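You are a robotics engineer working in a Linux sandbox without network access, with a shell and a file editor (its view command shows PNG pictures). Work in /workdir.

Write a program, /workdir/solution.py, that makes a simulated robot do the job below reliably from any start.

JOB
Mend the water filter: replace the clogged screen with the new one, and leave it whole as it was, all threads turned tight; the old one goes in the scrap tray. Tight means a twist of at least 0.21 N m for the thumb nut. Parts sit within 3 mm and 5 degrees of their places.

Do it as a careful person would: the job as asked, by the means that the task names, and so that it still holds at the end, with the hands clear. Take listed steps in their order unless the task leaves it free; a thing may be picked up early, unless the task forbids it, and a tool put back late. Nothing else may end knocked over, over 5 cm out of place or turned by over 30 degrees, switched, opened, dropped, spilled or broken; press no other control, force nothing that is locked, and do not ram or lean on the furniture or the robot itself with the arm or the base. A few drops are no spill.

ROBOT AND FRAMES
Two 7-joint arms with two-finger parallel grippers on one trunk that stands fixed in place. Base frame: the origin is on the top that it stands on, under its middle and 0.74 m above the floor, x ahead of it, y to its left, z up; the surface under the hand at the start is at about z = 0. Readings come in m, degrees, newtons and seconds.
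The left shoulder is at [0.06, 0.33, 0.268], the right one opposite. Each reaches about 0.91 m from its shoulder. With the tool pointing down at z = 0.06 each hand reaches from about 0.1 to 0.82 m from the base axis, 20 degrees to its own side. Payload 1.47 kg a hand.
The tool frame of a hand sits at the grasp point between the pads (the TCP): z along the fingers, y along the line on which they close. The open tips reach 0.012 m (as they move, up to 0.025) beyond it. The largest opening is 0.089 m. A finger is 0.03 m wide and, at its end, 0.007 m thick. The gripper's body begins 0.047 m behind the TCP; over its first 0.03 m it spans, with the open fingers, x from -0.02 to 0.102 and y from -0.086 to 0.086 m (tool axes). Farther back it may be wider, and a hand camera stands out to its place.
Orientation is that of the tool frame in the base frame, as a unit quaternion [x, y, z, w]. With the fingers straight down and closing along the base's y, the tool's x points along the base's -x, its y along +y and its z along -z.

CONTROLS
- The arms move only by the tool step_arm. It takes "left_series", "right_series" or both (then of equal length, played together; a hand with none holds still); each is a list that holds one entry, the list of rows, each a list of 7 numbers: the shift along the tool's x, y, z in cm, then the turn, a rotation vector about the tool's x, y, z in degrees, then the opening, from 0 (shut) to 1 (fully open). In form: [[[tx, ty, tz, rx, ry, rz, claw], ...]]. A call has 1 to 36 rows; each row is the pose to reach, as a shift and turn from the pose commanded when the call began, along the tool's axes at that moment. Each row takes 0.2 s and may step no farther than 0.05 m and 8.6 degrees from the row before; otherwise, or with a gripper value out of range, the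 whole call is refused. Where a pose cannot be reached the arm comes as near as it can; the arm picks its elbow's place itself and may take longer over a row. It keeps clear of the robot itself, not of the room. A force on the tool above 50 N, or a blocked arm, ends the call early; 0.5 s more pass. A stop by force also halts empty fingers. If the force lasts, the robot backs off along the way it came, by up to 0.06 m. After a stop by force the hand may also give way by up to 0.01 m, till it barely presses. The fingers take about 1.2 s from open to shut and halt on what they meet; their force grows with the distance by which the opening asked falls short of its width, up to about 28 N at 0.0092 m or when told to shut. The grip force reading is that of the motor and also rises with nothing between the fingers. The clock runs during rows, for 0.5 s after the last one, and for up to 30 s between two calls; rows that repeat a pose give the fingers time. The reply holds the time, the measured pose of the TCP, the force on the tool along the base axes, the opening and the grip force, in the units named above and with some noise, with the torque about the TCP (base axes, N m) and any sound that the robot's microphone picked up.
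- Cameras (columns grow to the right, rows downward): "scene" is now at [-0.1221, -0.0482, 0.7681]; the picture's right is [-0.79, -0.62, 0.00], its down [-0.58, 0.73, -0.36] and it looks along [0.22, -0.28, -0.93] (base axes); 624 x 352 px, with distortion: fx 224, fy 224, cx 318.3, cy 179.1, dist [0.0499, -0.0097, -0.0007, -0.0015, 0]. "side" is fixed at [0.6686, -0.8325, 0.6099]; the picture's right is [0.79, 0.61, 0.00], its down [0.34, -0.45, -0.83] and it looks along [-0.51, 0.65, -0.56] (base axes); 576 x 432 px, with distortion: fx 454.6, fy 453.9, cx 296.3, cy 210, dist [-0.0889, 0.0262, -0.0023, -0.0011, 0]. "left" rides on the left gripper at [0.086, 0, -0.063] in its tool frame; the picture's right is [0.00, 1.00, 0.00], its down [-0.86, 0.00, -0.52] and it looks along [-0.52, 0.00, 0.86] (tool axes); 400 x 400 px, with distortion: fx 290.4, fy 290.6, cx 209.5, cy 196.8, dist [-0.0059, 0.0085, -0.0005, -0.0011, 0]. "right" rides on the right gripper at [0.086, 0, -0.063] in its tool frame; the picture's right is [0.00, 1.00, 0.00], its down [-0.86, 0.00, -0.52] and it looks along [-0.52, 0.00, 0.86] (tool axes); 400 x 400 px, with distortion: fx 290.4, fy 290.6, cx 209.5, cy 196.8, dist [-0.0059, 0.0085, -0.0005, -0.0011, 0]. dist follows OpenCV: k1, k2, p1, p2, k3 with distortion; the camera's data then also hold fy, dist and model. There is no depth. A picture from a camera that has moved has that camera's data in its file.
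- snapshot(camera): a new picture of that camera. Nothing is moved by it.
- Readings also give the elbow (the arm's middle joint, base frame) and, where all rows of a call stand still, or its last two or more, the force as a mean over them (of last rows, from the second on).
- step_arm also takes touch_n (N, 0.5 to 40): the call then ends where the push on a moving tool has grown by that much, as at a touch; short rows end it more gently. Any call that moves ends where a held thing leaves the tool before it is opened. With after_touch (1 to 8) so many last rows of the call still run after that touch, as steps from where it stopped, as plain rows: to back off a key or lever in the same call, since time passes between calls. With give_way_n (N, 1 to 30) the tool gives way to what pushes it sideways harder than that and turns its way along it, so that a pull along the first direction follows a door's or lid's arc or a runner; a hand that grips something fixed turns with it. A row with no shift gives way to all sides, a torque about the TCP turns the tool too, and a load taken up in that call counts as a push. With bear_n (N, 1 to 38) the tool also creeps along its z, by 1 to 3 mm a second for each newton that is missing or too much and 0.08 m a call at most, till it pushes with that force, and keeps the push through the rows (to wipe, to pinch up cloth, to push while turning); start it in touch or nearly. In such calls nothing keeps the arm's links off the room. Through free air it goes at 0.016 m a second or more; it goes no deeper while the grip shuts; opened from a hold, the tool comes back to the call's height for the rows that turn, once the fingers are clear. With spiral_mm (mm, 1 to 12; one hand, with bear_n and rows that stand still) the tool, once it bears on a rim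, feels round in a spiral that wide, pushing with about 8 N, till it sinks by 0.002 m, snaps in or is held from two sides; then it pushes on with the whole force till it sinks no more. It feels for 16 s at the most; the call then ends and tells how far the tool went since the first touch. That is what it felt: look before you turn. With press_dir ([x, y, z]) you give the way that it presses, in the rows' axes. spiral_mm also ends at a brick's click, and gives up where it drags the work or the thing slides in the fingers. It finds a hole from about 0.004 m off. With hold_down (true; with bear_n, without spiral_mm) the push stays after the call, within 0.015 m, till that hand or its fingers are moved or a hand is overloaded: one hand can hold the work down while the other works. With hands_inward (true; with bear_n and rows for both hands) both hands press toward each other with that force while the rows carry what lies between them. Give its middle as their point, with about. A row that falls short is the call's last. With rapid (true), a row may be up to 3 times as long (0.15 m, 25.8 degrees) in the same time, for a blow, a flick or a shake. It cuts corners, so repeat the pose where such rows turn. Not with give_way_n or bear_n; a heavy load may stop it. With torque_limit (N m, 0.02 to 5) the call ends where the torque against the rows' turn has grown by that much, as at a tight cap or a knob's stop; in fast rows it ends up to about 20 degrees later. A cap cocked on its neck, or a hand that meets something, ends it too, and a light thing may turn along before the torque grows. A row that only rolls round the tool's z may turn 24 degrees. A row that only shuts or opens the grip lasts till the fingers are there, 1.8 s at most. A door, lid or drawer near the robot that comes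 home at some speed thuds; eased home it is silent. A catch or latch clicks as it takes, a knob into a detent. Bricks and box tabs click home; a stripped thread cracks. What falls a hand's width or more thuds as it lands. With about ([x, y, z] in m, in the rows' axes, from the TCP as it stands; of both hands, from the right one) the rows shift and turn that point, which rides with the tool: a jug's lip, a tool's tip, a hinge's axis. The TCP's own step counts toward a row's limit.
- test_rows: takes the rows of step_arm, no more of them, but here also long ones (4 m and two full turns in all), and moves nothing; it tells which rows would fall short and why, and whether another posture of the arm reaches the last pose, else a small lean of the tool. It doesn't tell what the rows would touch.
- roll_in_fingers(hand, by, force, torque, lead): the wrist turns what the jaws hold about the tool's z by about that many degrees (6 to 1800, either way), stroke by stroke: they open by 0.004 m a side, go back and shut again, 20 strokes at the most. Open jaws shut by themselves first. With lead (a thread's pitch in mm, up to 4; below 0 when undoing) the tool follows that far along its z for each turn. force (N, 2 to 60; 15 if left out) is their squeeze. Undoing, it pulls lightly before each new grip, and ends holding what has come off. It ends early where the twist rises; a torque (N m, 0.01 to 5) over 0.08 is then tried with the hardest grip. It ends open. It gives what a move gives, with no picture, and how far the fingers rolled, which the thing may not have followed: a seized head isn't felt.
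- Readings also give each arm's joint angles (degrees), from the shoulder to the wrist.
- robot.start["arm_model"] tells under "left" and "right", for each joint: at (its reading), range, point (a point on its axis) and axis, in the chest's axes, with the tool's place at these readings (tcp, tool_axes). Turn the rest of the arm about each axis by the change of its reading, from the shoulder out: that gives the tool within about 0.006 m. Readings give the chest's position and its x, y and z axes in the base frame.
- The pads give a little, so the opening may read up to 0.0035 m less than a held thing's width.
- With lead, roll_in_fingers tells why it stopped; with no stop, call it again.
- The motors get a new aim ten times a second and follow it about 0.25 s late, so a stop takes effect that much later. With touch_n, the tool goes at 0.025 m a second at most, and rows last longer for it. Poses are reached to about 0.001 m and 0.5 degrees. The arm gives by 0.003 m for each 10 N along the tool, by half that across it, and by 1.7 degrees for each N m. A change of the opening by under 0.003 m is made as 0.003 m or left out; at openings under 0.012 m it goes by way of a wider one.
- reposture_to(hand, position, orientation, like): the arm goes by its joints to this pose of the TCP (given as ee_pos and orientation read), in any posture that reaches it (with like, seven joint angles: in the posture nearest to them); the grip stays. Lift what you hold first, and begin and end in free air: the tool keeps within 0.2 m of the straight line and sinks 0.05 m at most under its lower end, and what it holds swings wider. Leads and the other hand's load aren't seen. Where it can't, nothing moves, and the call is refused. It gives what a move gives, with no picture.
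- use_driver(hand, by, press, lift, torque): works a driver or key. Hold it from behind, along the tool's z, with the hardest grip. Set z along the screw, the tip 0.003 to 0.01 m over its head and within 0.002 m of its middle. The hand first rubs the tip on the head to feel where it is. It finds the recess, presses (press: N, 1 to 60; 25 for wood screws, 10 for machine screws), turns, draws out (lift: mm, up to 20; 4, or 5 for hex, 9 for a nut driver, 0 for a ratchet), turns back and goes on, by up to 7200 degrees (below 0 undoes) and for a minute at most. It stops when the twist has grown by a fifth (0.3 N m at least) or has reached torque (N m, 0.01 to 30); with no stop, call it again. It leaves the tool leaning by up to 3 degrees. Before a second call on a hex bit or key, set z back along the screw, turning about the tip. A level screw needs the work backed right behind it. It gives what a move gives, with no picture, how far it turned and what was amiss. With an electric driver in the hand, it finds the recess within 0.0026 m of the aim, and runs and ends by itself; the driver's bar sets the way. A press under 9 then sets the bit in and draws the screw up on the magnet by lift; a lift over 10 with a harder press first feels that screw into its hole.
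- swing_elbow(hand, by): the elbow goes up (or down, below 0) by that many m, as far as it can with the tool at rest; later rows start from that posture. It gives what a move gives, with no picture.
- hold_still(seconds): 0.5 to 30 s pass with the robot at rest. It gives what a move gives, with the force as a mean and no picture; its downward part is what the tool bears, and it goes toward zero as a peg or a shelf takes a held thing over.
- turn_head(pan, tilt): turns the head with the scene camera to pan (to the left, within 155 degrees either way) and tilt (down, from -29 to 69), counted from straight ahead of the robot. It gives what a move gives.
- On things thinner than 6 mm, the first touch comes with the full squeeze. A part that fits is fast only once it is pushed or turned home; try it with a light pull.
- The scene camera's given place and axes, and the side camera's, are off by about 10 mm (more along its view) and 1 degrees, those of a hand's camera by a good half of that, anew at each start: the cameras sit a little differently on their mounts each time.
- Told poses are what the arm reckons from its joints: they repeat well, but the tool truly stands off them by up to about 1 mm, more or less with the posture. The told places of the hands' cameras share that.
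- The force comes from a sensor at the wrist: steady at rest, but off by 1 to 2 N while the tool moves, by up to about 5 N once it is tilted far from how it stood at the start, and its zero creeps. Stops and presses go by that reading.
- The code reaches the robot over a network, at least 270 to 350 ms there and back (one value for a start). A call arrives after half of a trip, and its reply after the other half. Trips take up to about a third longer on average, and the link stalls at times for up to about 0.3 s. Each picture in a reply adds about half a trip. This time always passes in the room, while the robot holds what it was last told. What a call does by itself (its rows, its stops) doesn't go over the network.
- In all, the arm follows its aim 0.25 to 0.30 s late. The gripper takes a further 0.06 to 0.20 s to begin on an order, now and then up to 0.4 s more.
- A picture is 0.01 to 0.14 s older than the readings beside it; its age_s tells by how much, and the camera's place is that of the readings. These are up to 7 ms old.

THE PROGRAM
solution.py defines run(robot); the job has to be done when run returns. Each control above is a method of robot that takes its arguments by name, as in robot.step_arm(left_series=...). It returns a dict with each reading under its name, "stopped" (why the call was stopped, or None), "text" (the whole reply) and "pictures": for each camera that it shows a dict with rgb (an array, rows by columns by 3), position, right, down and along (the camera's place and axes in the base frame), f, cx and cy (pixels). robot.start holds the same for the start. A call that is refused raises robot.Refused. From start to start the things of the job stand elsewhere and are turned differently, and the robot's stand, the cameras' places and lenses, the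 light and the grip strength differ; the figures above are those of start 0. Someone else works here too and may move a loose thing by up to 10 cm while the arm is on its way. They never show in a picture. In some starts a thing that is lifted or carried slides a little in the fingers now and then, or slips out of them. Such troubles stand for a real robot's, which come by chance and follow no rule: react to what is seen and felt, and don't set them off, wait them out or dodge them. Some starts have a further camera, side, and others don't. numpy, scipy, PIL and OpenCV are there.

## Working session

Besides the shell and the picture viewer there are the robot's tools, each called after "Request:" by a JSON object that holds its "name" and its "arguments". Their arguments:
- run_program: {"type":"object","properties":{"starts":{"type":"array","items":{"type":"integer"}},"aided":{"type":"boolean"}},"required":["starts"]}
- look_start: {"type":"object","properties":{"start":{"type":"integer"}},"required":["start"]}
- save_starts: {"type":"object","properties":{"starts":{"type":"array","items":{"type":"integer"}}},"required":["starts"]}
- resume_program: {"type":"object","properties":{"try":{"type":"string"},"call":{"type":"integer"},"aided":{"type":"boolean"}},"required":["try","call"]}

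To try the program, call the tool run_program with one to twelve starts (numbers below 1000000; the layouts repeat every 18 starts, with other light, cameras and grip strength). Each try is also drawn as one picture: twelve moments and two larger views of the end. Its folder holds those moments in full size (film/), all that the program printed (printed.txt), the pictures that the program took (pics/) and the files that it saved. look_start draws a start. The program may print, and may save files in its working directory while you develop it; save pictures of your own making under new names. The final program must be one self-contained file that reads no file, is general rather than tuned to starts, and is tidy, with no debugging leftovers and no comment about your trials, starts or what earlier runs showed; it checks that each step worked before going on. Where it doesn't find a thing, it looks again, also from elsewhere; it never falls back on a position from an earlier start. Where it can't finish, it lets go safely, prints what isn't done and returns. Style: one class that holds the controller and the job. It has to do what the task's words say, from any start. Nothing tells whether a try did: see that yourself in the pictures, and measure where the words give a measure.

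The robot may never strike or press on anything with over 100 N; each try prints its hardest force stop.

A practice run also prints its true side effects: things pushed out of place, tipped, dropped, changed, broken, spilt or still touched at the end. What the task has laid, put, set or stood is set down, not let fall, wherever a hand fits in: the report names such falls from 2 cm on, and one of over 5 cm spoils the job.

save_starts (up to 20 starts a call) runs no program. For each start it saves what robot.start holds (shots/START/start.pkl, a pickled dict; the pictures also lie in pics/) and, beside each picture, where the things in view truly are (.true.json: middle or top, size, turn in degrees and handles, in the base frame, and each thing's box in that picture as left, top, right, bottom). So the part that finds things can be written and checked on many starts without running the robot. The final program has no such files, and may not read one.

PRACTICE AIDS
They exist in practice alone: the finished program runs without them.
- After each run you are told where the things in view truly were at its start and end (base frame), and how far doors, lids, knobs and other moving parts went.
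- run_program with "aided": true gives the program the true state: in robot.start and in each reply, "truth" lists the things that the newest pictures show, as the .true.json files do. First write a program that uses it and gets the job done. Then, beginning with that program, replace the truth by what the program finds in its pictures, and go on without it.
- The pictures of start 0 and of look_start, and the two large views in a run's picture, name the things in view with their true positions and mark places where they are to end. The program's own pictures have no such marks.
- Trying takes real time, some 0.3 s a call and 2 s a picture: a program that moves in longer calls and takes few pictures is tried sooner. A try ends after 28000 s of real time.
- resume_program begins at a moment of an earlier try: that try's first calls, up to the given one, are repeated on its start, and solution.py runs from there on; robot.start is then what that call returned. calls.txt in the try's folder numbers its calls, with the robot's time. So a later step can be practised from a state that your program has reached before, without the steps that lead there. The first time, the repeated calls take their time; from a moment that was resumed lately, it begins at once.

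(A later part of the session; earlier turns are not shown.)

```bash
cd /workdir && cat dev/p2.py
```

```text
class FilterRepair:
    """Controller and job. One hand does all the work while the other is held up out of its way."""

    def __init__(self, robot):
        self.robot = robot
        self.readings = dict(robot.start)
        self.hand = None
        self.aim = None             # pose last commanded
        self.claw = 1.0
        self.mount = np.zeros(6)    # error of the hand camera's told pose
        self.axis = None            # place of the filter's stud
        self.tray = np.full(2, np.inf)
        self.ground = None
        self.overview = []          # stances and views of the table before the work
        self.parts = {}             # pose in which each part was last seen
        self.lost = set()
        self.placed = set()         # parts that the hand has set where they belong
        self.held = None
        self.load = None            # pose of the held part in tool axes
        self.tried = []             # stances that were of no use

    # ------------------------------------------------------------ the arm

    def use(self, hand):
        self.hand = hand
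        self.aim = self.tool()

    def tool(self):
        return pose(self.readings[f"{self.hand}_ee_pos"],
                    Rotation.from_quat(self.readings[f"{self.hand}_orientation"]).as_matrix())

    def width(self):
        return self.readings[f"{self.hand}_gripper_width"]

    def bearing(self, place):
        """The yaw at which the wrist is in the middle of its range over this place."""
        return heading(place[:2] - SHOULDER[self.hand])

    def stance(self):
        """The commanded stance, with its yaw counted the way the wrist is wound."""
        p, R = self.aim.p, self.aim.R
        wound = self.bearing(p) + SIDE[self.hand] * self.readings[f"{self.hand}_joint angles"][6]
        yaw = heading([R[0, 0] - R[1, 1], R[1, 0] + R[0, 1]])
        return np.array([*p, wound + wrap(yaw - wound), heading([-R[2, 2], R[2, 0]])])

    def series(self, path):
        """Poses as rows of a call; their rotation vectors run on past half a turn."""
        rows, twist = [], np.zeros(3)
        for goal in path:
            shift = 100 * (goal.p - self.aim.p) @ self.aim.R
            before, twist = twist, Rotation.from_matrix(self.aim.R.T @ goal.R).as_rotvec(degrees=True)
            if np.linalg.norm(twist - before) > 180:
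                twist *= 1 - 360 / np.linalg.norm(twist)
            rows.append([float(number) for number in (*shift, *twist, self.claw)])
        return {f"{self.hand}_series": [rows]}

    def follow(self, path, **options):
        """Moves through the poses; returns why it didn't arrive, or None."""
        for first in range(0, len(path), 34):
            rows = path[first:first + 34]
            start, goal = self.aim, rows[-1]
            self.readings.update(self.robot.step_arm(**self.series(rows + [goal, goal]), **options))
            now, stop = self.tool(), self.readings["stopped"]
            if not stop and (np.linalg.norm(now.p - goal.p) > 0.008 or angle_between(now.R, goal.R) > 4):
                stop = "it fell short"
            shifted = stop or np.linalg.norm(now.p - start.p) > 0.001
            swung = max(angle_between(start.R, goal.R), angle_between(now.R, goal.R)) > 1
            self.aim = pose(now.p if shifted else goal.p, now.R if swung else goal.R)
            if self.held and (not self.grips(self.held) or "left the tool" in (stop or "")):
                self.note_slip()
            if stop:
                return stop
        return None

    def move(self, *stances, step=0.02):
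        stop = self.follow(path_through([self.stance(), *stances], step, 7))
        if stop:
            raise RuntimeError(f"the arm didn't arrive: {stop}")

    def feel_toward(self, stance, step, newtons):
        """Moves until the hand touches something; returns how far it still is from the stance."""
        self.follow(path_through([self.stance(), stance], step, 7), touch_n=newtons)
        return np.linalg.norm(self.tool().p - stance[:3])

    def press_down(self, newtons, **options):
        self.follow([self.aim] * 7, bear_n=newtons, press_dir=(-self.aim.R[2]).tolist(), **options)

    def set_fingers(self, width):
        self.claw = min(width / WIDEST, 1.0)
        self.follow([self.aim])

    def grips(self, name):
        return abs(self.width() - span_of(SHAPES[name], self.load.R) + 0.001) < 0.005

    def route(self, stance):
        """Up, then across to above the stance, turning only in the free air toward the filter."""
        here, there = hovering(self.stance()), hovering(stance)
        if apart(here, there) < 0.03 and np.abs(here - there)[3:].max() < 20:
            return [here, there]
        inward = [at((end[:2] + self.axis) / 2, *end[2:4], 0) for end in (here, there)]
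        return [here, *inward, there]

    def hover_over(self, stance):
        self.move(*self.route(stance))

    def reaches(self, stance):
        path = path_through([self.stance(), *self.route(stance), raised(stance, -0.003)], 0.1, 45)
        return not self.robot.test_rows(**self.series(path)).get(f"{self.hand} hand would fall short")

    def hold_up(self, hand):
        """Folds an arm upward within the upright plane that it already takes up."""
        self.use(hand)
        start, outward = self.aim, unit(self.bearing(self.aim.p))
        wrist = 0.28 * UP
        rise = at(SHOULDER[hand] + 0.15 * outward, 0.84) - (start.p + wrist)
        path = []
        for share in np.linspace(0, 1, 35)[1:]:
            swing = Rotation.from_rotvec(np.cross(at(outward, 0), UP) * 125 * share ** 1.3, degrees=True)
            path.append(pose(start.p + wrist + share * rise - swing.apply(wrist), swing.as_matrix() @ start.R))
        self.follow(path, touch_n=15)

    # ------------------------------------------------------------ room for the hand

    def bare_around(self, points):
        """How far the bare table, or the tray's floor, extends round points; negative off them."""
        cells = (points[..., :2] - self.axis + MAP_HALF) / MAP_CELL
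        table = pick_out(self.ground, np.clip(cells, 0, len(self.ground) - 1))
        return np.maximum(table, 0.45 * TRAY_WIDTH - apart(points, self.tray))

    def columns(self, but):
        """Known obstacles as (place, radius, top)."""
        fixed = [(SHOULDER["left"], 0.065, 1.0), (SHOULDER["right"], 0.065, 1.0),
                 (HEAD_POST, 0.02, 1.0), (HEAD_POST, 0.065, 0.115), (self.axis, 0.035, 0.055),
                 (self.axis, 0.01, STUD_TOP_Z)]
        loose = [(part.p, SHAPES[name].width / 2 + 0.015 * is_tipped(part.R),
                  part.p[2] + standing_height(SHAPES[name], part.R))
                 for name, part in self.parts.items() if name != but and name not in self.lost]
        return fixed + loose

    def awkwardness(self, stance, name):
        """Grows as the hand nears obstacles; whatever isn't bare table counts as a steep mound."""
        R = downward(*stance[3:])
        span = span_of(SHAPES[name], self.load.R if self.held else R.T @ self.parts[name].R)
        hull = stance[:3] + hand_hull(span + FINGER_PLAY) @ R.T
        gaps = [0.57 * hull[:, 2] + 0.82 * self.bare_around(hull)]
        gaps += [np.maximum(apart(hull, place) - radius, hull[:, 2] - top)
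                 for place, radius, top in self.columns(name)]
        crowding = np.sum((np.maximum(0.02 - np.min(gaps, 1), 0) / 0.003) ** 2)
        tried = sum(apart(stance, old) < 0.02 and np.abs(stance - old)[3:].max() < 20 for old in self.tried)
        return crowding + 40 * tried + abs(stance[3] - self.bearing(stance)) / 45

    def choose(self, options, name):
        """The cheapest of some (cost, stance) for handling a part that the arm can take."""
        rated = [(cost, self.awkwardness(stance, name), stance) for cost, stance in options]
        for _, awkwardness, stance in sorted(rated, key=lambda option: option[0] + option[1])[:200]:
            if awkwardness < TOO_AWKWARD and self.reaches(stance):
                return stance
        raise LookupError(f"the hand has no way to get at the {name}")

    def free_spots(self):
        """Some (cost, place) on the bare table where the held part is easy to take up again."""
        places = table_grid(self.axis, 0.3, 0.01).reshape(-1, 3)
        room = np.min([self.bare_around(places), apart(places, self.tray) - 0.6 * TRAY_WIDTH]
                      + [apart(places, place) - radius - 0.02 for place, radius, _ in self.columns(self.held)], 0)
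        reach = apart(places, SHOULDER[self.hand])
        cost = 30 * apart(places, self.axis) + 300 * np.maximum(
            [0.07 - room, 0.26 - reach, reach - 0.5, 0.2 - apart(places, HEAD_POST),
             0.25 - apart(places, SHOULDER[OTHER[self.hand]])], 0).sum(0)
        spots = []
        for number in np.argsort(cost):
            if room[number] > 0.035 and all(apart(places[number], place) > 0.04 for _, place in spots):
                spots.append((cost[number], places[number]))
            if len(spots) == 10:
                break
        return [(cost + 100 * any(apart(place, old) < 0.05 for old in self.tried), place)
                for cost, place in spots]

    # ------------------------------------------------------------ looking

    def look(self):
        view = view_of(self.robot.snapshot(camera=self.hand)["pictures"][self.hand])
        remount(view, self.mount)
        hide_fingers(view, self.tool(), self.width())
        return view

    def look_from(self, stance):
        self.move(*self.route(stance), stance)
        return self.look()

    def at_filter(self, z, yaw=0.0, outward=0.0):
        bearing = self.bearing(self.axis)
        return at(self.axis + outward * unit(bearing), z, bearing + yaw, 0)

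    def wide_views(self):
        pictures = self.robot.start["pictures"]
        for camera in sorted(pictures, key=lambda camera: camera != "scene"):
            yield view_of(pictures[camera])
        for pan in (0, -50, 50):
            self.robot.turn_head(pan=pan, tilt=62)
            yield view_of(self.robot.snapshot(camera="scene")["pictures"]["scene"])

    def find_filter(self):
        for view in self.wide_views():
            for place in red_knobs(view):
                if self.hand is None:
                    worker = "left" if place[1] > 0 else "right"
                    self.hold_up(OTHER[worker])
                    self.use(worker)
                try:
                    return self.survey(place)
                except RuntimeError as trouble:
                    print(f"Looking again: {trouble}.")
        raise LookupError("the filter wasn't found")

    def survey(self, place):
        """Circles over the nut to calibrate the hand camera, locate the stud and map the table."""
        nut = SHAPES["nut"]
        self.axis = place
        self.move(raised(self.stance(), max(0, SURVEY_Z + 0.02 - self.aim.p[2])))
        way = 1 if self.stance()[3] > self.bearing(self.aim.p) else -1
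        stances = [self.at_filter(SURVEY_Z, way * yaw, out) for yaw, out in ((120, 0), (0, 0.06), (-120, 0))]
        high = [self.look_from(stance) for stance in stances]
        sightings = [best_of(search([view], nut, place, 0.08, floor=BOWL_TOP_Z)) for view in high]
        if min(sighting.score for sighting in sightings) < nut.sure:
            raise RuntimeError("that red spot is not the thumb nut")
        self.axis = np.mean([sighting.p[:2] for sighting in sightings], 0)
        low = [self.look_from(self.at_filter(z, way * yaw, out))
               for z, yaw, out in ((0.19, -90, 0), (0.22, 0, 0.05), (0.17, 0, 0), (0.19, 90, 0))]
        mount = calibrate(high + low, self.axis)
        fit = best_of(search(low, nut, self.axis, 0.02, floor=BOWL_TOP_Z))
        fit = refine(low, nut, fit, (0.001, 0.001, 0.001), (0, 0, 0))
        if mount is None or fit.score < nut.sure:
            raise RuntimeError("the views of the filter don't agree")
        self.mount, self.axis = mount, fit.p[:2]
        self.ground = ground_map(high + low, self.axis)
        self.overview = list(zip(stances, high))
        self.parts = {name: self.fitted_pose(name) for name in ("nut", "bowl", "old screen")}

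    def find_supplies(self):
        views = [view for _, view in self.overview]
        self.find_tray(views)
        model = SHAPES["new screen"]
        self.parts["new screen"] = best_of(search(views, model, self.axis, 0.45, may_lie_at=self.may_lie_at))
        if self.parts["new screen"].score < model.sure:
            self.find("new screen")

    def lookouts(self, changes_only=False):
        """Sets of views of the table: from over the filter, then from farther out."""
        views = []
        for stance, before in self.overview:
            views.append(self.look_from(stance))
            views[-1].before = before if changes_only else None
        yield views
        for direction in range(0, 360, 45):
            place = self.axis + 0.2 * unit(direction)
            bearing = self.bearing(place)
            yaw = bearing + np.clip(wrap(direction + 180 - bearing), YAWS[0], YAWS[-1])
            stance = at(place, SURVEY_Z, yaw, 0)
            if self.bare_around(place) > 0 and self.reaches(stance):
                view = self.look_from(stance)
                self.ground = np.maximum(self.ground, ground_map([view], self.axis))
                yield [view]

    def find_tray(self, views):
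        """Locates the tray in these views, or else from elsewhere."""
        lookouts = self.lookouts()
        while views:
            tray = orange_tray(views, self.axis)
            if tray is not None:
                self.tray = tray
                return
            views = next(lookouts, None)
        raise LookupError("the scrap tray wasn't found")

    def may_lie_at(self, place):
        """Whether a place is taken neither by the pipes nor by anything else that is known."""
        leeway = 0.014 if apart(place, self.axis) < PLATE_RADIUS else 0.03
        return self.bare_around(place) > -leeway and all(
            apart(place, other) > radius for other, radius, _ in self.columns(None))

    def sightings(self, name):
        """Where a lost part may be: near its last place, or anywhere on the table."""
        model, last = SHAPES[name], self.parts[name].p
        yield from search([self.look()], model, last, 0.14, model.rests, may_lie_at=self.may_lie_at)[:1]
        for views in self.lookouts(changes_only=name != "new screen"):
            yield from search(views, model, self.axis, 0.55, model.rests, may_lie_at=self.may_lie_at)[:4]

    def find(self, name):
        model, examined = SHAPES[name], []
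        self.lost.add(name)
        self.set_fingers(WIDEST)
        for guess in self.sightings(name):
            if guess.score > 0.65 * model.sure and all(apart(guess.p, place) > 0.03 for place in examined):
                examined.append(guess.p)
                part = self.examine(name, guess.p)
                if part.score > model.sure:
                    self.parts[name] = part
                    self.lost.discard(name)
                    return
        raise LookupError(f"the {name} wasn't found")

    def examine(self, name, place):
        """Looks at a place from three sides and fits the part there, however it lies."""
        model, bearing, views = SHAPES[name], self.bearing(place), []
        yaws = bearing + np.array(YAWS)
        for wish in bearing + np.array([-105, 0, 105]):
            options = [(abs(yaw - wish) / 5 + 100 * back, at(place[:2] + back * unit(yaw), 0.17, yaw, 0))
                       for yaw, back in lattice(yaws, [0.0, 0.05, 0.12])]
            try:
                stance = self.choose(options, name)
            except LookupError:
                break
            views.append(self.look_from(stance))
            yaws = yaws[np.abs(yaws - stance[3]) > 25]
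        floor = TRAY_FLOOR_Z * (apart(place, self.tray) < TRAY_WIDTH / 2)
        resting, leaning = (best_of(search(views, model, place, 0.05, leans, floor, self.may_lie_at))
                            for leans in (model.rests, (30, 60, 120, 150)))
        loose = [refine(views, model, guess, (0.003, 0.003, 0.003), (8, 8, 8), rounds=24)
                 for guess in (resting, leaning) if guess.score > 0]
        propped = best_of(part for part in loose if part.p[2] > standing_height(model, part.R) - 0.003)
        return propped if propped.score > 1.2 * resting.score else resting

    def confirm(self, name, expected, slack):
        """Checks that a part lies where it is thought to, and locates it anew."""
        model = SHAPES[name]
        part = refine_at_rest([self.look()], model, expected, slack)
        if part.score < 0.6 * model.sure or apart(part.p, expected.p) > 3 * slack:
            self.lost.add(name)
            raise RuntimeError(f"the {name} isn't where it was")
        return part

    def has_slid(self, view):
        """Measures how the held part sits in the fingers and tells whether that has changed."""
        model, tool = SHAPES[self.held], self.tool()
        expected = pose(tool.p + tool.R @ self.load.p, tool.R @ self.load.R)
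        near = refine([view], model, expected, (0.002, 0.0003, 0.002), (0, 3, 0), tool.R)
        far = fit_in_fingers(view, model, tool, expected)
        part = far if far.score > 1.25 * near.score else near
        shift, sight = part.p - expected.p, expected.p - view.p
        aside = np.linalg.norm(np.cross(shift, sight)) / np.linalg.norm(sight)
        changed = aside > 0.0018 or np.linalg.norm(shift) > 0.006 or lean_of(part.R.T @ expected.R) > 4
        if changed and part.score > 0.7 * model.sure:
            self.load = in_fingers(tool, part)
            return True
        return False

    def height_on_filter(self, name):
        """The height of a part's middle on the stud as the hand sees it, or None if it isn't there."""
        model, view = SHAPES[name], self.look()
        part = best_of(refine([view], model, pose(at(self.axis, model.fitted_z + lift)), (0, 0, 0.002), (1, 1, 0))
                       for lift in (0, 0.004, 0.008))
        return part.p[2] if part.score > 0.6 * model.sure else None

    # ------------------------------------------------------------ where the parts are

    def fitted_pose(self, name):
        return pose(at(self.axis, SHAPES[name].fitted_z))

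    def on_filter(self, name):
        return apart(self.parts[name].p, self.axis) < 0.02

    def is_aside(self, name):
        return not self.on_filter(name)

    def is_in_tray(self, name):
        part = self.parts[name]
        return name in self.placed and apart(part.p, self.tray) < 0.045 and part.p[2] < 0.04

    def is_placed(self, name):
        return name in self.placed

    def note_slip(self):
        """A part that slips out over the stud is sought there first, and else on the table."""
        name, self.held = self.held, None
        if apart(self.aim.p, self.axis) < 0.035:
            self.parts[name] = self.fitted_pose(name)
        else:
            self.parts[name] = pose(self.aim.p)
            self.lost.add(name)
        raise RuntimeError(f"the {name} slipped out of the fingers")

    # ------------------------------------------------------------ taking and placing

    def close_on(self, name, part):
        self.set_fingers(0)
        self.load = in_fingers(self.tool(), part)
        self.placed.discard(name)
        if not self.grips(name):
            self.lost.add(name)
            raise RuntimeError(f"the fingers missed the {name}")
        self.held = name

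    def let_go(self):
        self.held = None
        self.set_fingers(self.width() + 0.02)
        self.move(raised(self.stance(), 0.04), step=0.008)

    def pick_up(self, name):
        """Takes a part from the table, in a grip from which it can best be set upright."""
        model, part = SHAPES[name], self.parts[name]
        bearing, yaws, options = self.bearing(part.p), YAWS, []
        if is_tipped(part.R):
            sides = range(0, 360, 90 if abs(lean_of(part.R) - 90) < 10 else 180)
            yaws = [wrap(heading(part.R[:, 2]) + side - bearing) for side in sides]
        for yaw, pitch in lattice(bearing + np.array(yaws), PITCHES):
            cost, _, next_pitch = righting(model, downward(yaw, pitch).T @ part.R)
            cost = cost * (name != "old screen") + 30 * (pitch != 0) + (abs(pitch) + abs(next_pitch)) / 10
            options.append((cost, grip_stance(model, part, yaw, pitch)))
        stance = self.choose(options, name)
        self.tried.append(stance)
        self.hover_over(stance)
        self.set_fingers(span_of(model, self.aim.R.T @ part.R) + FINGER_PLAY)
        for height, slack in ((0.05, 0.003), (0.0, 0.0015)):
            part = self.confirm(name, part, slack)
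            stance = grip_stance(model, part, *stance[3:])
            if self.feel_toward(raised(stance, height), 0.003, 4) > 0.004:
                raise RuntimeError(f"the hand didn't get down to the {name}")
        self.confirm(name, part, 0.0012)
        self.close_on(name, part)
        self.move(hovering(self.stance()), step=0.012)

    def take_off(self, name):
        """Draws a part up over the stud; the nut is unscrewed first."""
        model, is_nut = SHAPES[name], name == "nut"
        yaw = -72 * is_nut
        self.hover_over(self.at_filter(CARRY_Z, yaw))
        self.set_fingers(model.width + FINGER_PLAY)
        z = self.height_on_filter(name) if is_nut else model.fitted_z
        if z is None or self.feel_toward(self.at_filter(z + model.depth, yaw), 0.005, 5) > 0.004:
            self.lost.add(name)
            raise RuntimeError(f"the {name} doesn't sit on the filter")
        self.close_on(name, pose(at(self.axis, z)))
        if is_nut:
            self.held = None
            if "come off" not in self.turn_nut(-1, 1.0) or not self.grips(name):
                raise RuntimeError("the nut didn't come off")
            self.held, self.claw = name, 0.0
        self.move(raised(self.stance(), 0.025), step=0.004)
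        self.move(hovering(self.stance()), step=0.01)

    def turn_nut(self, way, torque):
        """Turns the nut down (1) or up (-1) until something ends that; returns what did."""
        for _ in range(6):
            self.readings.update(self.robot.roll_in_fingers(
                hand=self.hand, by=1800 * way, force=25, lead=THREAD_PITCH_MM * way, torque=torque))
            self.aim, self.claw = self.tool(), self.width() / WIDEST
            if self.readings["stopped"]:
                break
        return self.readings["stopped"] or ""

    def carrying(self, place, yaw, pitch):
        """The stance that brings the held part's middle to a place."""
        return np.array([*(place - downward(yaw, pitch) @ self.load.p), yaw, pitch])

    def carry_to(self, spots, floor):
        """Hovers over the best of some (cost, place); returns the stance that sets the part down."""
        model = SHAPES[self.held]
        _, lean, upright = righting(model, self.load.R)
        options = []
        for tilt in (0, 15, -15):
            pitch = np.clip(upright + tilt, PITCHES[0], PITCHES[-1])
            z = floor + standing_height(model, downward(0, pitch) @ self.load.R)
            options += [(cost + 20 * abs(tilt), self.carrying(at(place, z), self.bearing(place) + yaw, pitch))
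                        for cost, place in spots for yaw in YAWS]
        stance = self.choose(options, self.held)
        self.hover_over(stance)
        tool = downward(*stance[3:])
        place, R = stance[:3] + tool @ self.load.p, turn("z", heading(tool @ self.load.R[:, 2])) @ turn("y", lean)
        self.parts[self.held] = pose(at(place, floor + standing_height(model, R)), R)
        return stance

    def set_down(self, stance):
        """Lowers the held part until it touches, lets go and rises."""
        blocked = self.feel_toward(raised(stance, 0.012), 0.004, 4) > 0.004
        if blocked or not 0.002 < self.feel_toward(raised(stance, -0.015), 0.0015, 2.5) < 0.023:
            self.tried.append(stance)
            raise RuntimeError(f"the {self.held} didn't come down on a clear place")
        self.let_go()
        self.move(hovering(self.stance()))

    def put_aside(self, name):
        stance = self.carry_to(self.free_spots(), 0.0)
        if not self.has_slid(self.look()):
            self.set_down(stance)
            self.parts[name] = self.confirm(name, self.parts[name], 0.003)

    def scrap(self, name):
        tray = self.tray
        spots = [(0, tray)] + [(15, tray + 0.02 * unit(direction)) for direction in range(0, 360, 90)]
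        stance = self.carry_to(spots, TRAY_FLOOR_Z)
        view = self.look()
        slid = self.has_slid(view)
        self.find_tray([view])
        if not slid and apart(tray, self.tray) < 0.012:
            self.hover_over(stance)
            self.set_down(stance)
            self.placed.add(name)
            self.parts[name] = self.confirm(name, self.parts[name], 0.003)
            self.find_tray([self.look()])

    def thread_on_stud(self, yaw, z, newtons):
        """Lowers the held part over the stud until its middle is at z; returns what is missing."""
        pitch = skew_of(SHAPES[self.held], self.load.R)
        goal = self.carrying(at(self.axis, z), yaw, pitch)
        self.hover_over(goal)
        if self.feel_toward(raised(goal, 0.025), 0.005, 4) > 0.005:
            return self.tool().p[2] - goal[2]
        for _ in range(2):
            self.feel_toward(at(self.aim.p, *raised(goal, -0.006)[2:]), 0.0015, 3.5)
            if self.tool().p[2] - goal[2] < 0.003:
                break
            self.press_down(10, spiral_mm=4)
        self.press_down(newtons)
        return self.tool().p[2] - goal[2]

    def seat(self, name):
        """Sets the new screen or the bowl into its seat."""
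        model, stance = SHAPES[name], self.at_filter(CARRY_Z)
        self.hover_over(stance)
        self.has_slid(self.look())
        if is_askew(model, self.load.R, 20) or self.load.p[2] < 0.005:
            self.put_aside(name)
        elif abs(self.thread_on_stud(stance[3], model.fitted_z, 10)) > 0.003:
            self.back_off(f"the {name} didn't go into its seat")
            if not self.has_slid(self.look()):
                self.put_aside(name)
        else:
            self.parts[name] = self.fitted_pose(name)
            self.placed.add(name)
            self.let_go()

    def screw_on(self, name):
        """Starts the nut on the stud and turns it tight; it has to sit true in the fingers."""
        model, stance = SHAPES[name], self.at_filter(CARRY_Z, 72)
        self.hover_over(stance)
        self.has_slid(self.look())
        if is_askew(model, self.load.R, 4) or abs(self.load.p[0]) > 0.002 or self.load.p[2] > 0.023:
            return self.put_aside(name)
        if self.thread_on_stud(stance[3], STUD_TOP_Z + 0.0005, 4) > 0.005:
            self.back_off("the nut didn't go onto the stud")
            return self.put_aside(name)
        self.held, self.parts[name] = None, self.fitted_pose(name)
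        tight = "torque" in self.turn_nut(1, TIGHT_NM)
        self.let_go()
        z = self.height_on_filter(name)
        if not tight or z is None or z > model.fitted_z + 0.0025:
            raise RuntimeError("the nut didn't run down tight")
        self.placed.add(name)

    # ------------------------------------------------------------ the job

    def back_off(self, trouble):
        print(f"Trying again: {trouble}.")
        if not self.held and self.claw == 0:
            self.set_fingers(self.width() + 0.02)
        self.follow(path_through([self.stance(), hovering(self.stance())], 0.008, 7))

    def bring(self, name, deliver, is_done):
        """Finds, takes and delivers a part, as often as it needs to be where it belongs."""
        for _ in range(ATTEMPTS):
            try:
                if name in self.lost:
                    self.find(name)
                if not self.held:
                    if is_done(name):
                        return
                    (self.take_off if self.on_filter(name) else self.pick_up)(name)
                deliver(name)
            except RuntimeError as trouble:
                self.back_off(trouble)
        raise LookupError("too many attempts failed")

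    def withdraw(self):
        try:
            for _ in range(3):
                if self.held:
                    self.put_aside(self.held)
            if self.hand:
                self.move(raised(hovering(self.stance()), 0.08))
        except (RuntimeError, LookupError, self.robot.Refused) as trouble:
            print(f"While withdrawing: {trouble}.")

    def run(self):
        steps = [("find the filter", self.find_filter),
                 ("find the tray and the new screen", self.find_supplies),
                 ("take the nut off", lambda: self.bring("nut", self.put_aside, self.is_aside)),
                 ("take the bowl off", lambda: self.bring("bowl", self.put_aside, self.is_aside)),
                 ("scrap the old screen", lambda: self.bring("old screen", self.scrap, self.is_in_tray)),
                 ("fit the new screen", lambda: self.bring("new screen", self.seat, self.is_placed)),
                 ("fit the bowl", lambda: self.bring("bowl", self.seat, self.is_placed)),
                 ("tighten the nut", lambda: self.bring("nut", self.screw_on, self.is_placed))]
        for number, (title, step) in enumerate(steps):
            try:
                step()
            except (RuntimeError, LookupError, self.robot.Refused) as trouble:
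                print(f"Stopping: {trouble}. Not done: {', '.join(left for left, _ in steps[number:])}.")
                break
            print(f"Done: {title}.")
        self.withdraw()


def run(robot):
    FilterRepair(robot).run()
```

```bash
cd /workdir && cat dev/p1.py
```

```text
"""Replaces the screen of a water filter: nut off, bowl off, screens swapped, all back and tight.

Lengths are in metres and angles in degrees. A pose has a position p and a rotation matrix R.
A part's own frame lies at its middle, with z along its axis and pointing up when it is fitted.
A stance is a pose of the tool written as (x, y, z, yaw, pitch).

A RuntimeError ends one attempt at a step; a LookupError ends the job.
"""
from types import SimpleNamespace

import cv2
import numpy as np
from scipy.optimize import least_squares
from scipy.spatial.transform import Rotation

SHOULDER = {"left": np.array([0.06, 0.33]), "right": np.array([0.06, -0.33])}
SIDE = {"left": 1, "right": -1}
OTHER = {"left": "right", "right": "left"}
HEAD_POST = np.zeros(2)
WIDEST = 0.0889
YAWS = range(-135, 136, 15)
PITCHES = (-30, -15, 0, 15, 30, 45, 60)
UP = np.array([0.0, 0.0, 1.0])
LEVEL = np.eye(3)

BOWL_TOP_Z = 0.118
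STUD_TOP_Z = 0.1345
PLATE_RADIUS = 0.105
TRAY_FLOOR_Z = 0.004
TRAY_WIDTH = 0.13
THREAD_PITCH_MM = 1.25
TIGHT_NM = 0.35

CARRY_Z = 0.21
SURVEY_Z = 0.33
FINGER_PLAY = 0.024
MAP_HALF = 0.6
MAP_CELL = 0.004
TOO_AWKWARD = 150
ATTEMPTS = 16


# ---------------------------------------------------------------- geometry

def pose(p, R=LEVEL, score=0.0):
    return SimpleNamespace(p=np.asarray(p, float), R=R, score=score)


def best_of(poses):
    return max(poses, key=lambda candidate: candidate.score, default=pose(np.zeros(3)))


def wrap(degrees):
    return (degrees + 180) % 360 - 180


def unit(degrees):
    return np.array([np.cos(np.radians(degrees)), np.sin(np.radians(degrees))])


def heading(vector):
    return np.degrees(np.arctan2(vector[1], vector[0]))


def at(place, *rest):
    """A place's x and y, followed by a height and, for a stance, by yaw and pitch."""
    return np.array([place[0], place[1], *rest])


def apart(a, b):
    """Distance between two places as seen from above."""
    return np.linalg.norm(np.asarray(a)[..., :2] - np.asarray(b)[..., :2], axis=-1)


def turn(axis, degrees):
    return Rotation.from_euler(axis, degrees, degrees=True).as_matrix()


def angle_between(first, second):
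    return np.degrees(Rotation.from_matrix(first.T @ second).magnitude())


def lean_of(rotation):
    """How far a part's axis leans from straight up."""
    return np.degrees(np.arccos(np.clip(rotation[2, 2], -1, 1)))


def is_tipped(rotation):
    return 10 < lean_of(rotation) < 170


def downward(yaw, pitch):
    """Tool pointing down with its camera toward yaw; a positive pitch raises the camera."""
    c, s = unit(yaw)
    return np.array([[c, s, 0], [s, -c, 0], [0, 0, -1.0]]) @ turn("y", pitch)


def raised(stance, by):
    return np.add(stance, [0, 0, by, 0, 0])


def hovering(stance):
    return raised(stance, max(0, CARRY_Z - stance[2]))


def path_through(stances, step, degrees):
    path = []
    for start, end in zip(stances, stances[1:]):
        change = np.subtract(end, start)
        count = int(max(np.linalg.norm(change[:3]) / step, np.linalg.norm(change[3:]) / degrees)) + 1
        path += [pose(s[:3], downward(*s[3:])) for s in np.linspace(start, end, count + 1)[1:]]
    return path


def tip_reach(width):
    """How far the finger tips stand beyond the TCP: they swing on links as they open."""
    return np.sqrt(0.055 ** 2 - (width / 2 - 0.0095) ** 2) - 0.0303


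def lattice(*axes):
    return np.stack(np.meshgrid(*axes, indexing="ij"), -1).reshape(-1, len(axes))


def table_grid(centre, half, cell):
    steps = np.arange(-half, half, cell)
    x, y = np.meshgrid(centre[0] + steps, centre[1] + steps)
    return np.stack([x, y, np.zeros_like(x)], -1)


def hand_hull(opening):
    """Outermost points of the fingers, knuckles, camera and wrist, in tool axes."""
    both = np.array([-1, 1])
    side, z = lattice(range(0, 360, 20), [-0.095, -0.115, -0.135, -0.16, -0.2, -0.25, -0.3, -0.36]).T
    return np.vstack([lattice(0.015 * both, (opening / 2 + 0.01) * both, [tip_reach(opening)]),
                      lattice(0.015 * both, (opening / 2 + 0.03) * both, [-0.02]),
                      lattice([-0.02, 0, 0.02], np.linspace(-0.08, 0.08, 9), [-0.047, -0.07]),
                      lattice([0.045, 0.065, 0.085, 0.105], np.linspace(-0.05, 0.05, 6), [-0.047, -0.07]),
                      np.column_stack([*0.058 * unit(side), z])])


# ---------------------------------------------------------------- the parts

RED, BLUE, GREY, DARK = (1, -2, 1), (-0.8, 0, 1), (-2.5, 1.5, 1), (-0.6, -0.4, 0)


def turned(profile, sides=24):
    """Mesh of a profile of (radius, height[, size of six lobes]) in mm, swept round z."""
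    a = np.linspace(0, 2 * np.pi, sides, endpoint=False)
    rings = []
    for radius, z, *lobes in profile:
        r = radius * (1 + sum(lobes) * np.cos(6 * a)) * (1 + (np.pi / sides) ** 2 / 2)
        rings.append(np.stack([r * np.cos(a), r * np.sin(a), z + 0 * a], -1))
    return np.array(rings) / 1000


def shape(**traits):
    """What a part looks like and how it is handled.

    mesh, shades, tint: its strips and their shades in the colour channel tint (weights of RGB).
    bored: the first and last strip line a bore and show only together with their end face.
    glossy: so many of its first rings may show light or dark.
    sure: the support from which on it counts as seen.
    width, depth: its width in the fingers and how far its middle is held beyond the TCP.
    waist: where on its axis a slanted grip aims.
    rests, period: the leans at which it can lie, and the turn after which it is the same again.
    """
    usual = dict(bored=False, lobed=False, glossy=0, waist=0.0, period=360)
    return SimpleNamespace(**{**usual, **traits})


SCREEN_END = [(13.7, 25), (13.7, 31), (0, 31), (13.7, 31), (17.8, 31), (17.8, 24), (17.4, 1.7)]
SCREEN = dict(mesh=turned(SCREEN_END + [(r, -z) for r, z in SCREEN_END[::-1]]), bored=True,
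              width=0.036, depth=0.024, fitted_z=0.079, rests=(0, 90), period=180)
SHAPES = {
    "new screen": shape(shades={BLUE: [1, 0, 1, 2, 2, 1, 2, 1, 2, 2, 1, 0, 1]}, sure=0.24, **SCREEN),
    "old screen": shape(shades={DARK: [-2, 0, 6, 1, 1, 4, 2, 4, 1, 1, 6, 0, -2],
                                GREY: [0, 0, 0, 0, 0, 4, 0, 4, 0, 0, 0, 0, 0]}, sure=0.22, **SCREEN),
    "bowl": shape(mesh=turned([(4.9, 35), (12.9, 35), (4.9, 35), (0, 34), (22.6, 34), (25.6, 31),
                               (25.6, -26.2), (27.5, -26.2), (27.5, -34.3), (26.2, -34.3),
                               (0, -34.3), (26.2, -34.3), (25.3, -26.2)]),
                  shades={DARK: [4, 4, 0, 0, 0, 0, 2, 2, 2, 0, 0, 2],
                          GREY: [0, 0, 0, 3, 3, 3, 3, 3, 3, 3, 0, 0]}, glossy=3, sure=0.23,
                  width=0.052, depth=0.02, fitted_z=0.083, rests=(0, 91, 180)),
    "nut": shape(mesh=turned([(0, 9.9), (4.2, 9.9, 0.06), (14.5, 9.9, 0.06), (15.4, 8.7, 0.06),
                              (15.4, -3.3, 0.06), (10, -9.9), (4, -9.9), (0, -9.9)], 36),
                 shades={RED: [0, 1, 1, 1, 1, 1, 0]}, lobed=True, sure=0.4,
                 width=0.033, depth=0.0185, waist=0.0033, fitted_z=0.1279, rests=(0, 44, 90, 180)),
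}


def standing_height(model, rotation):
    """Height of a part's middle over the surface that it rests on."""
    return -(model.mesh @ rotation[2]).min()


def in_fingers(tool, part):
    """A part's pose in tool axes, once the fingers have centred it and turned it square."""
    R = tool.R.T @ part.R
    square = turn("x", -90 * np.sign(R[1, 2])) if is_endwise(R) else turn("y", heading([R[2, 2], R[0, 2]]))
    return pose((part.p - tool.p) @ tool.R * [1, 0, 1], square)


def is_endwise(in_tool):
    """Whether the fingers close on the ends of a part with this rotation in tool axes."""
    return abs(in_tool[1, 2]) > 0.8


def span_of(model, in_tool):
    return np.ptp(model.mesh[..., 2]) if is_endwise(in_tool) else model.width


def skew_of(model, in_tool):
    """The pitch of the tool at which a part that is held like this stands upright."""
    return wrap((heading([-in_tool[2, 2], in_tool[0, 2]]) + 75) % model.period - 75)


def is_askew(model, in_tool, degrees):
    return is_endwise(in_tool) or abs(skew_of(model, in_tool)) > degrees


def righting(model, in_tool):
    """Cost, lean and tool's pitch of the most upright rest for a part that is held askew."""
    if is_endwise(in_tool):
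        return 90, 90, 0
    skew, choices = skew_of(model, in_tool), []
    for lean in (sign * rest for rest in model.rests for sign in (1, -1)):
        pitch = np.clip(wrap(skew - lean), PITCHES[0], PITCHES[-1])
        choices.append((0.8 * abs(lean) + 0.2 * (wrap(skew - lean) - pitch) ** 2, abs(lean), pitch))
    return min(choices)


def grip_stance(model, part, yaw, pitch):
    """Where the tool takes a part, with its finger tips clear of what the part lies on."""
    R = downward(yaw, pitch)
    if pitch == 0 and lean_of(part.R) < 10:
        p = part.p + model.depth * UP
    else:
        p = part.p + model.waist * part.R[:, 2] - 0.019 * R[:, 2]
    floor = max(part.p[2] - standing_height(model, part.R), 0)
    tips = tip_reach(span_of(model, R.T @ part.R))
    p[2] = max(p[2], floor + 0.0025 + unit(abs(pitch)) @ [tips, 0.015])
    return np.array([*p, yaw, pitch])


# ---------------------------------------------------------------- pictures

def view_of(picture):
    axes = np.column_stack([picture["right"], picture["down"], picture["along"]])
    told = pose(picture["position"], Rotation.from_matrix(axes).as_matrix())
    lens = np.array([[picture["f"], 0, picture["cx"]],
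                     [0, picture.get("fy", picture["f"]), picture["cy"]], [0, 0, 1.0]])
    rgb = np.asarray(picture["rgb"], np.float32)
    return SimpleNamespace(rgb=rgb, chroma=-np.diff(np.log(cv2.GaussianBlur(rgb, (0, 0), 1.5) + 5)),
                           lens=lens, dist=np.array(picture.get("dist", np.zeros(5)), float),
                           told=told, p=told.p, R=told.R, fields={}, before=None,
                           unhidden=np.ones(rgb.shape[:2], np.float32))


def remount(view, mount):
    """Corrects the camera's told pose by a shift and a rotation vector in its own axes."""
    view.p = view.told.p + view.told.R @ mount[:3]
    view.R = view.told.R @ Rotation.from_rotvec(mount[3:]).as_matrix()


def project(view, points):
    local = (points - view.p) @ view.R
    depth = np.maximum(local[..., 2], 1e-3)
    x, y = np.clip(local[..., 0] / depth, -9, 9), np.clip(local[..., 1] / depth, -9, 9)
    k1, k2, p1, p2, k3 = view.dist
    r = np.minimum(x * x + y * y, 3.0)
    radial = 1 + r * (k1 + r * (k2 + r * k3))
    u = x * radial + 2 * p1 * x * y + p2 * (r + 2 * x * x)
    v = y * radial + 2 * p2 * x * y + p1 * (r + 2 * y * y)
    return np.stack([view.lens[0, 0] * u + view.lens[0, 2], view.lens[1, 1] * v + view.lens[1, 2]], -1)


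def on_level(view, pixels, z):
    """Where the sight lines through these pixels cross the height z."""
    flat = cv2.undistortPoints(np.array(pixels, float).reshape(-1, 1, 2), view.lens, view.dist)
    rays = np.column_stack([flat.reshape(-1, 2), np.ones(len(flat))]) @ view.R.T
    points = view.p + rays * ((z - view.p[2]) / np.minimum(rays[:, 2], -1e-3))[:, None]
    return points.reshape(*np.shape(pixels)[:-1], 3)


def pick_out(image, pixels):
    """Interpolated values of an image at pixels of any array shape; zero outside."""
    flat = pixels.reshape(-1, 2).astype(np.float32)
    padded = np.vstack([flat, np.zeros((512 - len(flat) % 512, 2), np.float32)]).reshape(-1, 512, 2)
    values = cv2.remap(image, padded, None, cv2.INTER_LINEAR).reshape(-1, *image.shape[2:])
    return values[:len(flat)].reshape(pixels.shape[:-1] + image.shape[2:])


def hide_fingers(view, tool, opening):
    inner, tip = opening / 2, tip_reach(opening)
    for side in (-1, 1):
        for thick, front in ((0.012, tip), (0.03, tip - 0.04)):
            box = lattice([-0.016, 0.016], [side * inner, side * (inner + thick)], [front, -0.05])
            hull = cv2.convexHull(project(view, tool.p + box @ tool.R.T).astype(np.int32))
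            cv2.fillConvexPoly(view.unhidden, hull, 0)
    view.unhidden = cv2.erode(view.unhidden, np.ones((11, 11)))


def in_sight(view, points):
    """The share of these points that lie in the picture and beside the fingers."""
    return pick_out(view.unhidden, project(view, points)).mean()


def seen_from_above(view, image, grid):
    """An image of the view, laid out on a level grid as far as the camera looks steeply on it."""
    return pick_out(image, project(view, grid)) * (np.linalg.norm(grid - view.p, axis=2) < 1.7 * view.p[2])


# ---------------------------------------------------------------- finding parts by their edges

def edge_field(view, tint, blur):
    """Gradient of a colour channel, scaled so that any clear edge has a length near 1.

    Where the view has an earlier one from the same place, only what has changed is left.
    """
    if (tint, blur) not in view.fields:
        channel = cv2.GaussianBlur(view.rgb @ np.float32(tint), (0, 0), blur)
        gradient = np.dstack([cv2.Scharr(channel, -1, 1, 0), cv2.Scharr(channel, -1, 0, 1)]) / 32
        around = np.sqrt(cv2.GaussianBlur((gradient ** 2).sum(2), (0, 0), 2 + 2 * blur))
        faint = 7 / (0.5 + blur)
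        field = gradient / (2 * around + faint)[..., None]
        if view.before is not None:
            table = on_level(view, np.dstack(np.indices(channel.shape)[::-1]), 0)
            field -= pick_out(edge_field(view.before, tint, blur), project(view.before, table))
        view.fields[tint, blur] = field
    return view.fields[tint, blur]


def edges_for(view, model, blur):
    return np.dstack([edge_field(view, tint, blur) for tint in model.shades])


def outline(view, model, places, rotations):
    """Visible edges of a model in many poses: pose number, ring, pixel, normal times weight."""
    rings, sides, _ = model.mesh.shape
    world = model.mesh.reshape(-1, 3) @ rotations.transpose(0, 2, 1) + places[:, None]
    corner = project(view, world).reshape(-1, rings, sides, 2)
    beside = np.roll(corner, -1, 2)
    first, second = beside[:, 1:] - corner[:, :-1], corner[:, 1:] - beside[:, :-1]
    area = first[..., 0] * second[..., 1] - first[..., 1] * second[..., 0]
    facing = area > 0
    if model.bored:
        facing[:, [0, -1]] &= facing[:, [2, -3]]
    face = np.transpose(list(model.shades.values()))[:, None] * facing[..., None]
    across = np.diff(face, axis=1, prepend=0, append=0)
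    along = np.roll(face, 1, 2) - face
    edges = []
    for step, start, end, shares in ((across, corner, beside, (0.5,)),
                                     (along, corner[:, :-1], corner[:, 1:], (0.17, 0.5, 0.83))):
        shown = np.nonzero(step.any(3))
        start, edge = start[shown], end[shown] - start[shown]
        normal = edge[:, ::-1] * [-1, 1] / len(shares)
        normals = np.hstack([normal * contrast[:, None] for contrast in step[shown].T])
        for share in shares:
            edges.append((shown[0], shown[1], start + share * edge, normals))
    return [np.concatenate(column) for column in zip(*edges)]


def support(views, model, places, rotations, blur=1.0):
    """How well the pictures bear out each pose: near 0 for not at all, up to about 1."""
    total = np.zeros(len(places))
    for view in views:
        number, ring, pixels, normals = outline(view, model, places, rotations)
        found = (pick_out(edges_for(view, model, blur), pixels) * normals).sum(1)
        found = np.where(ring < model.glossy, np.abs(found), found)
        weight = np.bincount(number, np.linalg.norm(normals, axis=1), len(places))
        total += np.bincount(number, found, len(places)) / np.maximum(weight, 1e-6)
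    return total / len(views)


def climb(score, spread, rounds, crowd=48):
    """Maximises score(samples, progress) from zero with a small evolution strategy."""
    random = np.random.default_rng(0)
    spread = np.asarray(spread, float)
    free = spread > 0
    mean, covariance = np.zeros(free.sum()), np.eye(free.sum())
    weights = np.log(crowd // 4 + 0.5) - np.log(np.arange(1, crowd // 4 + 1))
    weights /= weights.sum()
    expand = np.diag(spread)[free]
    for step in range(rounds):
        steps = random.standard_normal((crowd // 2, len(mean))) @ np.linalg.cholesky(covariance).T
        steps = np.vstack([0 * mean, steps, -steps])
        best = steps[np.argsort(-score((mean + steps) @ expand, step / rounds))[:len(weights)]]
        mean = mean + weights @ best
        covariance = 0.35 * covariance + 0.65 * (best.T * weights) @ best + 1e-9 * np.eye(len(mean))
    return mean @ expand


def refine(views, model, guess, shift, swing, axes=LEVEL, rounds=16):
    """Fits a pose to the pictures; shift and swing say how free it is along and about axes."""
    def moved(x):
        tilt = Rotation.from_rotvec(x[:, 3:6] @ axes.T, degrees=True).as_matrix()
        spin = Rotation.from_rotvec(x[:, 6:] * UP, degrees=True).as_matrix()
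        return guess.p + x[:, :3] @ axes.T, tilt @ guess.R @ spin

    def score(x, progress):
        return support(views, model, *moved(x), 2.0 if progress < 0.3 else 1.0)

    places, rotations = moved(climb(score, [*shift, *swing, 15 * model.lobed], rounds)[None])
    return pose(places[0], rotations[0], support(views, model, places, rotations)[0])


def refine_at_rest(views, model, guess, slack, rounds=12):
    return refine(views, model, guess, (slack, slack, 0), (0, 0, 5 * is_tipped(guess.R)), rounds=rounds)


def fit_in_fingers(view, model, tool, expected):
    """The best fit of a held part that may have slid and swung far between the pads."""
    sight = (expected.p - view.p) / np.linalg.norm(expected.p - view.p)
    shifts = lattice(np.arange(-0.015, 0.04, 0.005), np.arange(-0.03, 0.03, 0.0015))
    places = expected.p + shifts @ [sight, np.cross(sight, tool.R[:, 1])]
    guesses = []
    for swing in range(-72, 73, 6):
        R = tool.R @ turn("y", swing) @ tool.R.T @ expected.R
        scores = support([view], model, places, np.broadcast_to(R, (len(places), 3, 3)), 2.0)
        guesses.append(pose(places[scores.argmax()], R, scores.max()))
    return best_of(refine([view], model, guess, (0.002, 0.0003, 0.002), (0, 3, 0), tool.R)
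                   for guess in sorted(guesses, key=lambda guess: -guess.score)[:4])


def sweep(view, field, model, guess, radius):
    """Slides one attitude of a model over the picture, within radius, to its best place."""
    _, ring, pixels, normals = outline(view, model, guess.p[None], guess.R[None])
    normals[ring < model.glossy] = 0
    origin = np.floor(pixels.min(0)).astype(int)
    cells = np.rint(pixels - origin).astype(int)
    size = cells.max(0) + 1
    stamp = np.zeros((size[1], size[0], field.shape[2]), np.float32)
    np.add.at(stamp, (cells[:, 1], cells[:, 0]), normals / np.linalg.norm(normals, axis=1).sum())
    reach = int(radius * view.lens[0, 0] / np.linalg.norm(guess.p - view.p)) + 2
    move = np.float32([[1, 0, reach - origin[0]], [0, 1, reach - origin[1]]])
    window = cv2.warpAffine(field, move, (int(size[0]) + 2 * reach, int(size[1]) + 2 * reach))
    _, score, _, best = cv2.minMaxLoc(cv2.matchTemplate(window, stamp, cv2.TM_CCORR))
    return pose(on_level(view, project(view, guess.p) + best - reach, guess.p[2]), guess.R, score)


def search(views, model, centre, radius, leans=(0,), floor=0.0, may_lie_at=lambda place: True):
    """The best fits of a part that rests within radius of centre, best first."""
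    guesses = []
    for view in views:
        field = edges_for(view, model, 1.5) * view.unhidden[..., None]
        for lean in leans:
            for azimuth in range(0, model.period, 15) if lean % 180 else [0]:
                R = turn("z", azimuth) @ turn("y", lean)
                z = floor + standing_height(model, R)
                cell = min(0.25 * (view.p[2] - z), radius)
                places = table_grid(centre, radius + cell, cell).reshape(-1, 3) + z * UP
                inside = (np.abs(project(view, places) / view.rgb.shape[1::-1] - 0.5) < 0.55).all(1)
                guesses += [sweep(view, field, model, pose(place, R), 0.65 * cell)
                            for place in places[inside & (apart(places, centre) < radius + cell / 3)]]
    tried, fits = [], []
    for guess in sorted(guesses, key=lambda guess: -guess.score):
        known = any(apart(guess.p, old.p) < 0.01 and lean_of(guess.R.T @ old.R) < 25 for old in tried)
        if known or apart(guess.p, centre) > radius or not may_lie_at(guess.p):
            continue
        seeing = [view for view in views if in_sight(view, guess.p + model.mesh @ guess.R.T) > 0.6]
        if seeing:
            tried.append(guess)
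            fits.append(refine_at_rest(seeing, model, guess, 0.002, rounds=8))
        if len(fits) == 4 * len(leans):
            break
    return sorted(fits, key=lambda fit: -fit.score)


# ---------------------------------------------------------------- finding things by their colour

def wood_colour(view, centre):
    near = pick_out(view.chroma, project(view, table_grid(centre, 0.2, 0.008))).reshape(-1, 2)
    warm = near[(near[:, 0] > 0.1) & (near[:, 0] < 0.5) & (near.sum(1) > 0.3) & (near.sum(1) < 0.95)]
    return np.median(warm, 0) if len(warm) > 20 else np.array([0.22, 0.3])


def bare_table(view, centre):
    """1 where a pixel has the colour of the wooden top round centre."""
    wood = wood_colour(view, centre)
    depth = view.chroma @ wood / (wood @ wood)
    hue = np.abs(view.chroma @ np.array([-wood[1], wood[0]])) / np.linalg.norm(wood)
    return ((depth > 0.68) & (depth < 1.6) & (hue < 0.1)) * view.unhidden


def ground_map(views, centre):
    """Distance to the edge of the bare table, cell by cell; negative where something else is."""
    grid = table_grid(centre, MAP_HALF, MAP_CELL)
    bare = np.zeros(grid.shape[:2], np.uint8)
    for view in views:
        bare |= seen_from_above(view, bare_table(view, centre), grid) > 0.5
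    bare[apart(grid, centre) < 0.045] = 0
    for operation, size in ((cv2.MORPH_CLOSE, 3), (cv2.MORPH_OPEN, 5), (cv2.MORPH_CLOSE, 7)):
        bare = cv2.morphologyEx(bare, operation, np.ones((size, size)))
    inside, outside = (cv2.distanceTransform(side, cv2.DIST_L2, 5) for side in (bare, 1 - bare))
    return MAP_CELL * (inside - outside)


def orange_tray(views, centre):
    """The middle of the scrap tray, or None."""
    grid = table_grid(centre, MAP_HALF, MAP_CELL) + 0.02 * UP
    size = round(0.9 * TRAY_WIDTH / MAP_CELL)
    best, middle = 0.0, None
    for view in views:
        orange = (view.chroma > wood_colour(view, centre) + [0.17, 0.2]).all(2) * view.unhidden
        orange = seen_from_above(view, orange, grid)
        _, filled, _, (column, row) = cv2.minMaxLoc(cv2.blur(orange, (size, size)))
        near = apart(grid, grid[row, column]) < 0.8 * TRAY_WIDTH
        score = filled * in_sight(view, grid[near])
        if filled > 0.6 and score > best:
            best, middle = score, np.average(grid[near][:, :2], 0, orange[near])
    return middle


def red_knobs(view):
    """Places where a wide picture shows a red spot of the fitted nut's size, likeliest first."""
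    red = view.chroma[..., 0] - np.abs(view.chroma[..., 1]) > 0.4
    _, _, stats, middles = cv2.connectedComponentsWithStats(red.astype(np.uint8))
    knobs = []
    for area, middle in zip(stats[1:, cv2.CC_STAT_AREA], middles[1:]):
        place = on_level(view, middle, STUD_TOP_Z)
        radius = SHAPES["nut"].width / 2 * view.lens[0, 0] / ((place - view.p) @ view.R[:, 2])
        misfit = abs(np.log(area / (np.pi * radius ** 2)))
        if misfit < 0.55 and place[0] > 0 and apart(place, HEAD_POST) < 0.7:
            around = project(view, table_grid(place, 0.12, 0.02))
            if pick_out(bare_table(view, place), around).mean() > 0.2:
                knobs.append((misfit, place[:2]))
    return [place for _, place in sorted(knobs, key=lambda knob: knob[0])]


# ---------------------------------------------------------------- calibrating a hand camera

def peak_of(match):
    """Sub-pixel place of a distinct correlation peak, or None."""
    _, top, _, (x, y) = cv2.minMaxLoc(match)
    if top < 0.7 or min(x, y) == 0 or max(x, y) == len(match) - 1:
        return None
    q = match[y - 1:y + 2, x - 1:x + 2].astype(float)
    slope = np.array([q[1, 2] - q[1, 0], q[2, 1] - q[0, 1]]) / 2
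    mixed = (q[2, 2] + q[0, 0] - q[0, 2] - q[2, 0]) / 4
    curve = np.array([[q[1, 2] + q[1, 0] - 2 * q[1, 1], mixed], [mixed, q[2, 1] + q[0, 1] - 2 * q[1, 1]]])
    if np.linalg.eigvalsh(curve)[1] > -0.02:
        return None
    return np.array([x, y]) - np.linalg.solve(curve, slope)


def grain_matches(views, centre, reach):
    """Spots of the table's grain seen in two views: their numbers and the two sight lines."""
    cell, half = 0.001, 13
    grid = table_grid(centre, 0.28, cell)
    border = half + reach
    maps = []
    for view in views:
        grain = pick_out(np.log(view.rgb.mean(2) + 4), project(view, grid))
        grain = cv2.GaussianBlur(grain, (0, 0), 0.9) - cv2.GaussianBlur(grain, (0, 0), 4)
        usable = seen_from_above(view, bare_table(view, centre), grid) > 0.5
        usable = cv2.morphologyEx(usable.astype(np.uint8), cv2.MORPH_CLOSE, np.ones((7, 7)))
        usable = cv2.erode(usable, np.ones((35, 35)))[border:-border, border:-border]
        maps.append((np.tanh(grain / 0.05), np.pad(usable, border)))
    matches = []
    for i, (grain, usable) in enumerate(maps):
        corners = cv2.goodFeaturesToTrack(grain, 70, 0.02, 14, mask=usable, blockSize=15)
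        for x, y in [] if corners is None else corners.reshape(-1, 2).astype(int):
            patch = grain[y - half:y + half + 1, x - half:x + half + 1]
            for j, (other, usable_there) in enumerate(maps):
                if j == i or not usable_there[y, x]:
                    continue
                window = other[y - border:y + border + 1, x - border:x + border + 1]
                peak = peak_of(cv2.matchTemplate(window, patch, cv2.TM_CCOEFF_NORMED))
                if peak is not None:
                    there = grid[y, x] + at((peak - reach) * cell, 0)
                    matches.append((i, j, (grid[y, x] - views[i].p) @ views[i].R,
                                    (there - views[j].p) @ views[j].R))
    return matches


def calibrate(views, centre):
    """The hand camera's mounting error that makes all views agree on the table, or None."""
    places, rotations = np.array([view.told.p for view in views]), np.array([view.told.R for view in views])

    def disagreement(mount, first, second, first_rays, second_rays):
        p, R = places + rotations @ mount[:3], rotations @ Rotation.from_rotvec(mount[3:]).as_matrix()
        hits = []
        for number, rays in ((first, first_rays), (second, second_rays)):
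            rays = np.einsum("nij,nj->ni", R[number], rays)
            hits.append(p[number, :2] - rays[:, :2] * (p[number, 2] / rays[:, 2])[:, None])
        return 1000 * (hits[0] - hits[1]).ravel()

    mount = np.zeros(6)
    for reach, scales in ((30, (5, 1)), (4, (0.4,)), (3, (0.4,))):
        matches = grain_matches(views, centre, reach)
        if len(matches) < 40:
            return None
        for scale in scales:
            mount = least_squares(disagreement, mount, loss="cauchy", f_scale=scale, x_scale=0.01,
                                  args=[np.array(column) for column in zip(*matches)]).x
        for view in views:
            remount(view, mount)
    return mount
```

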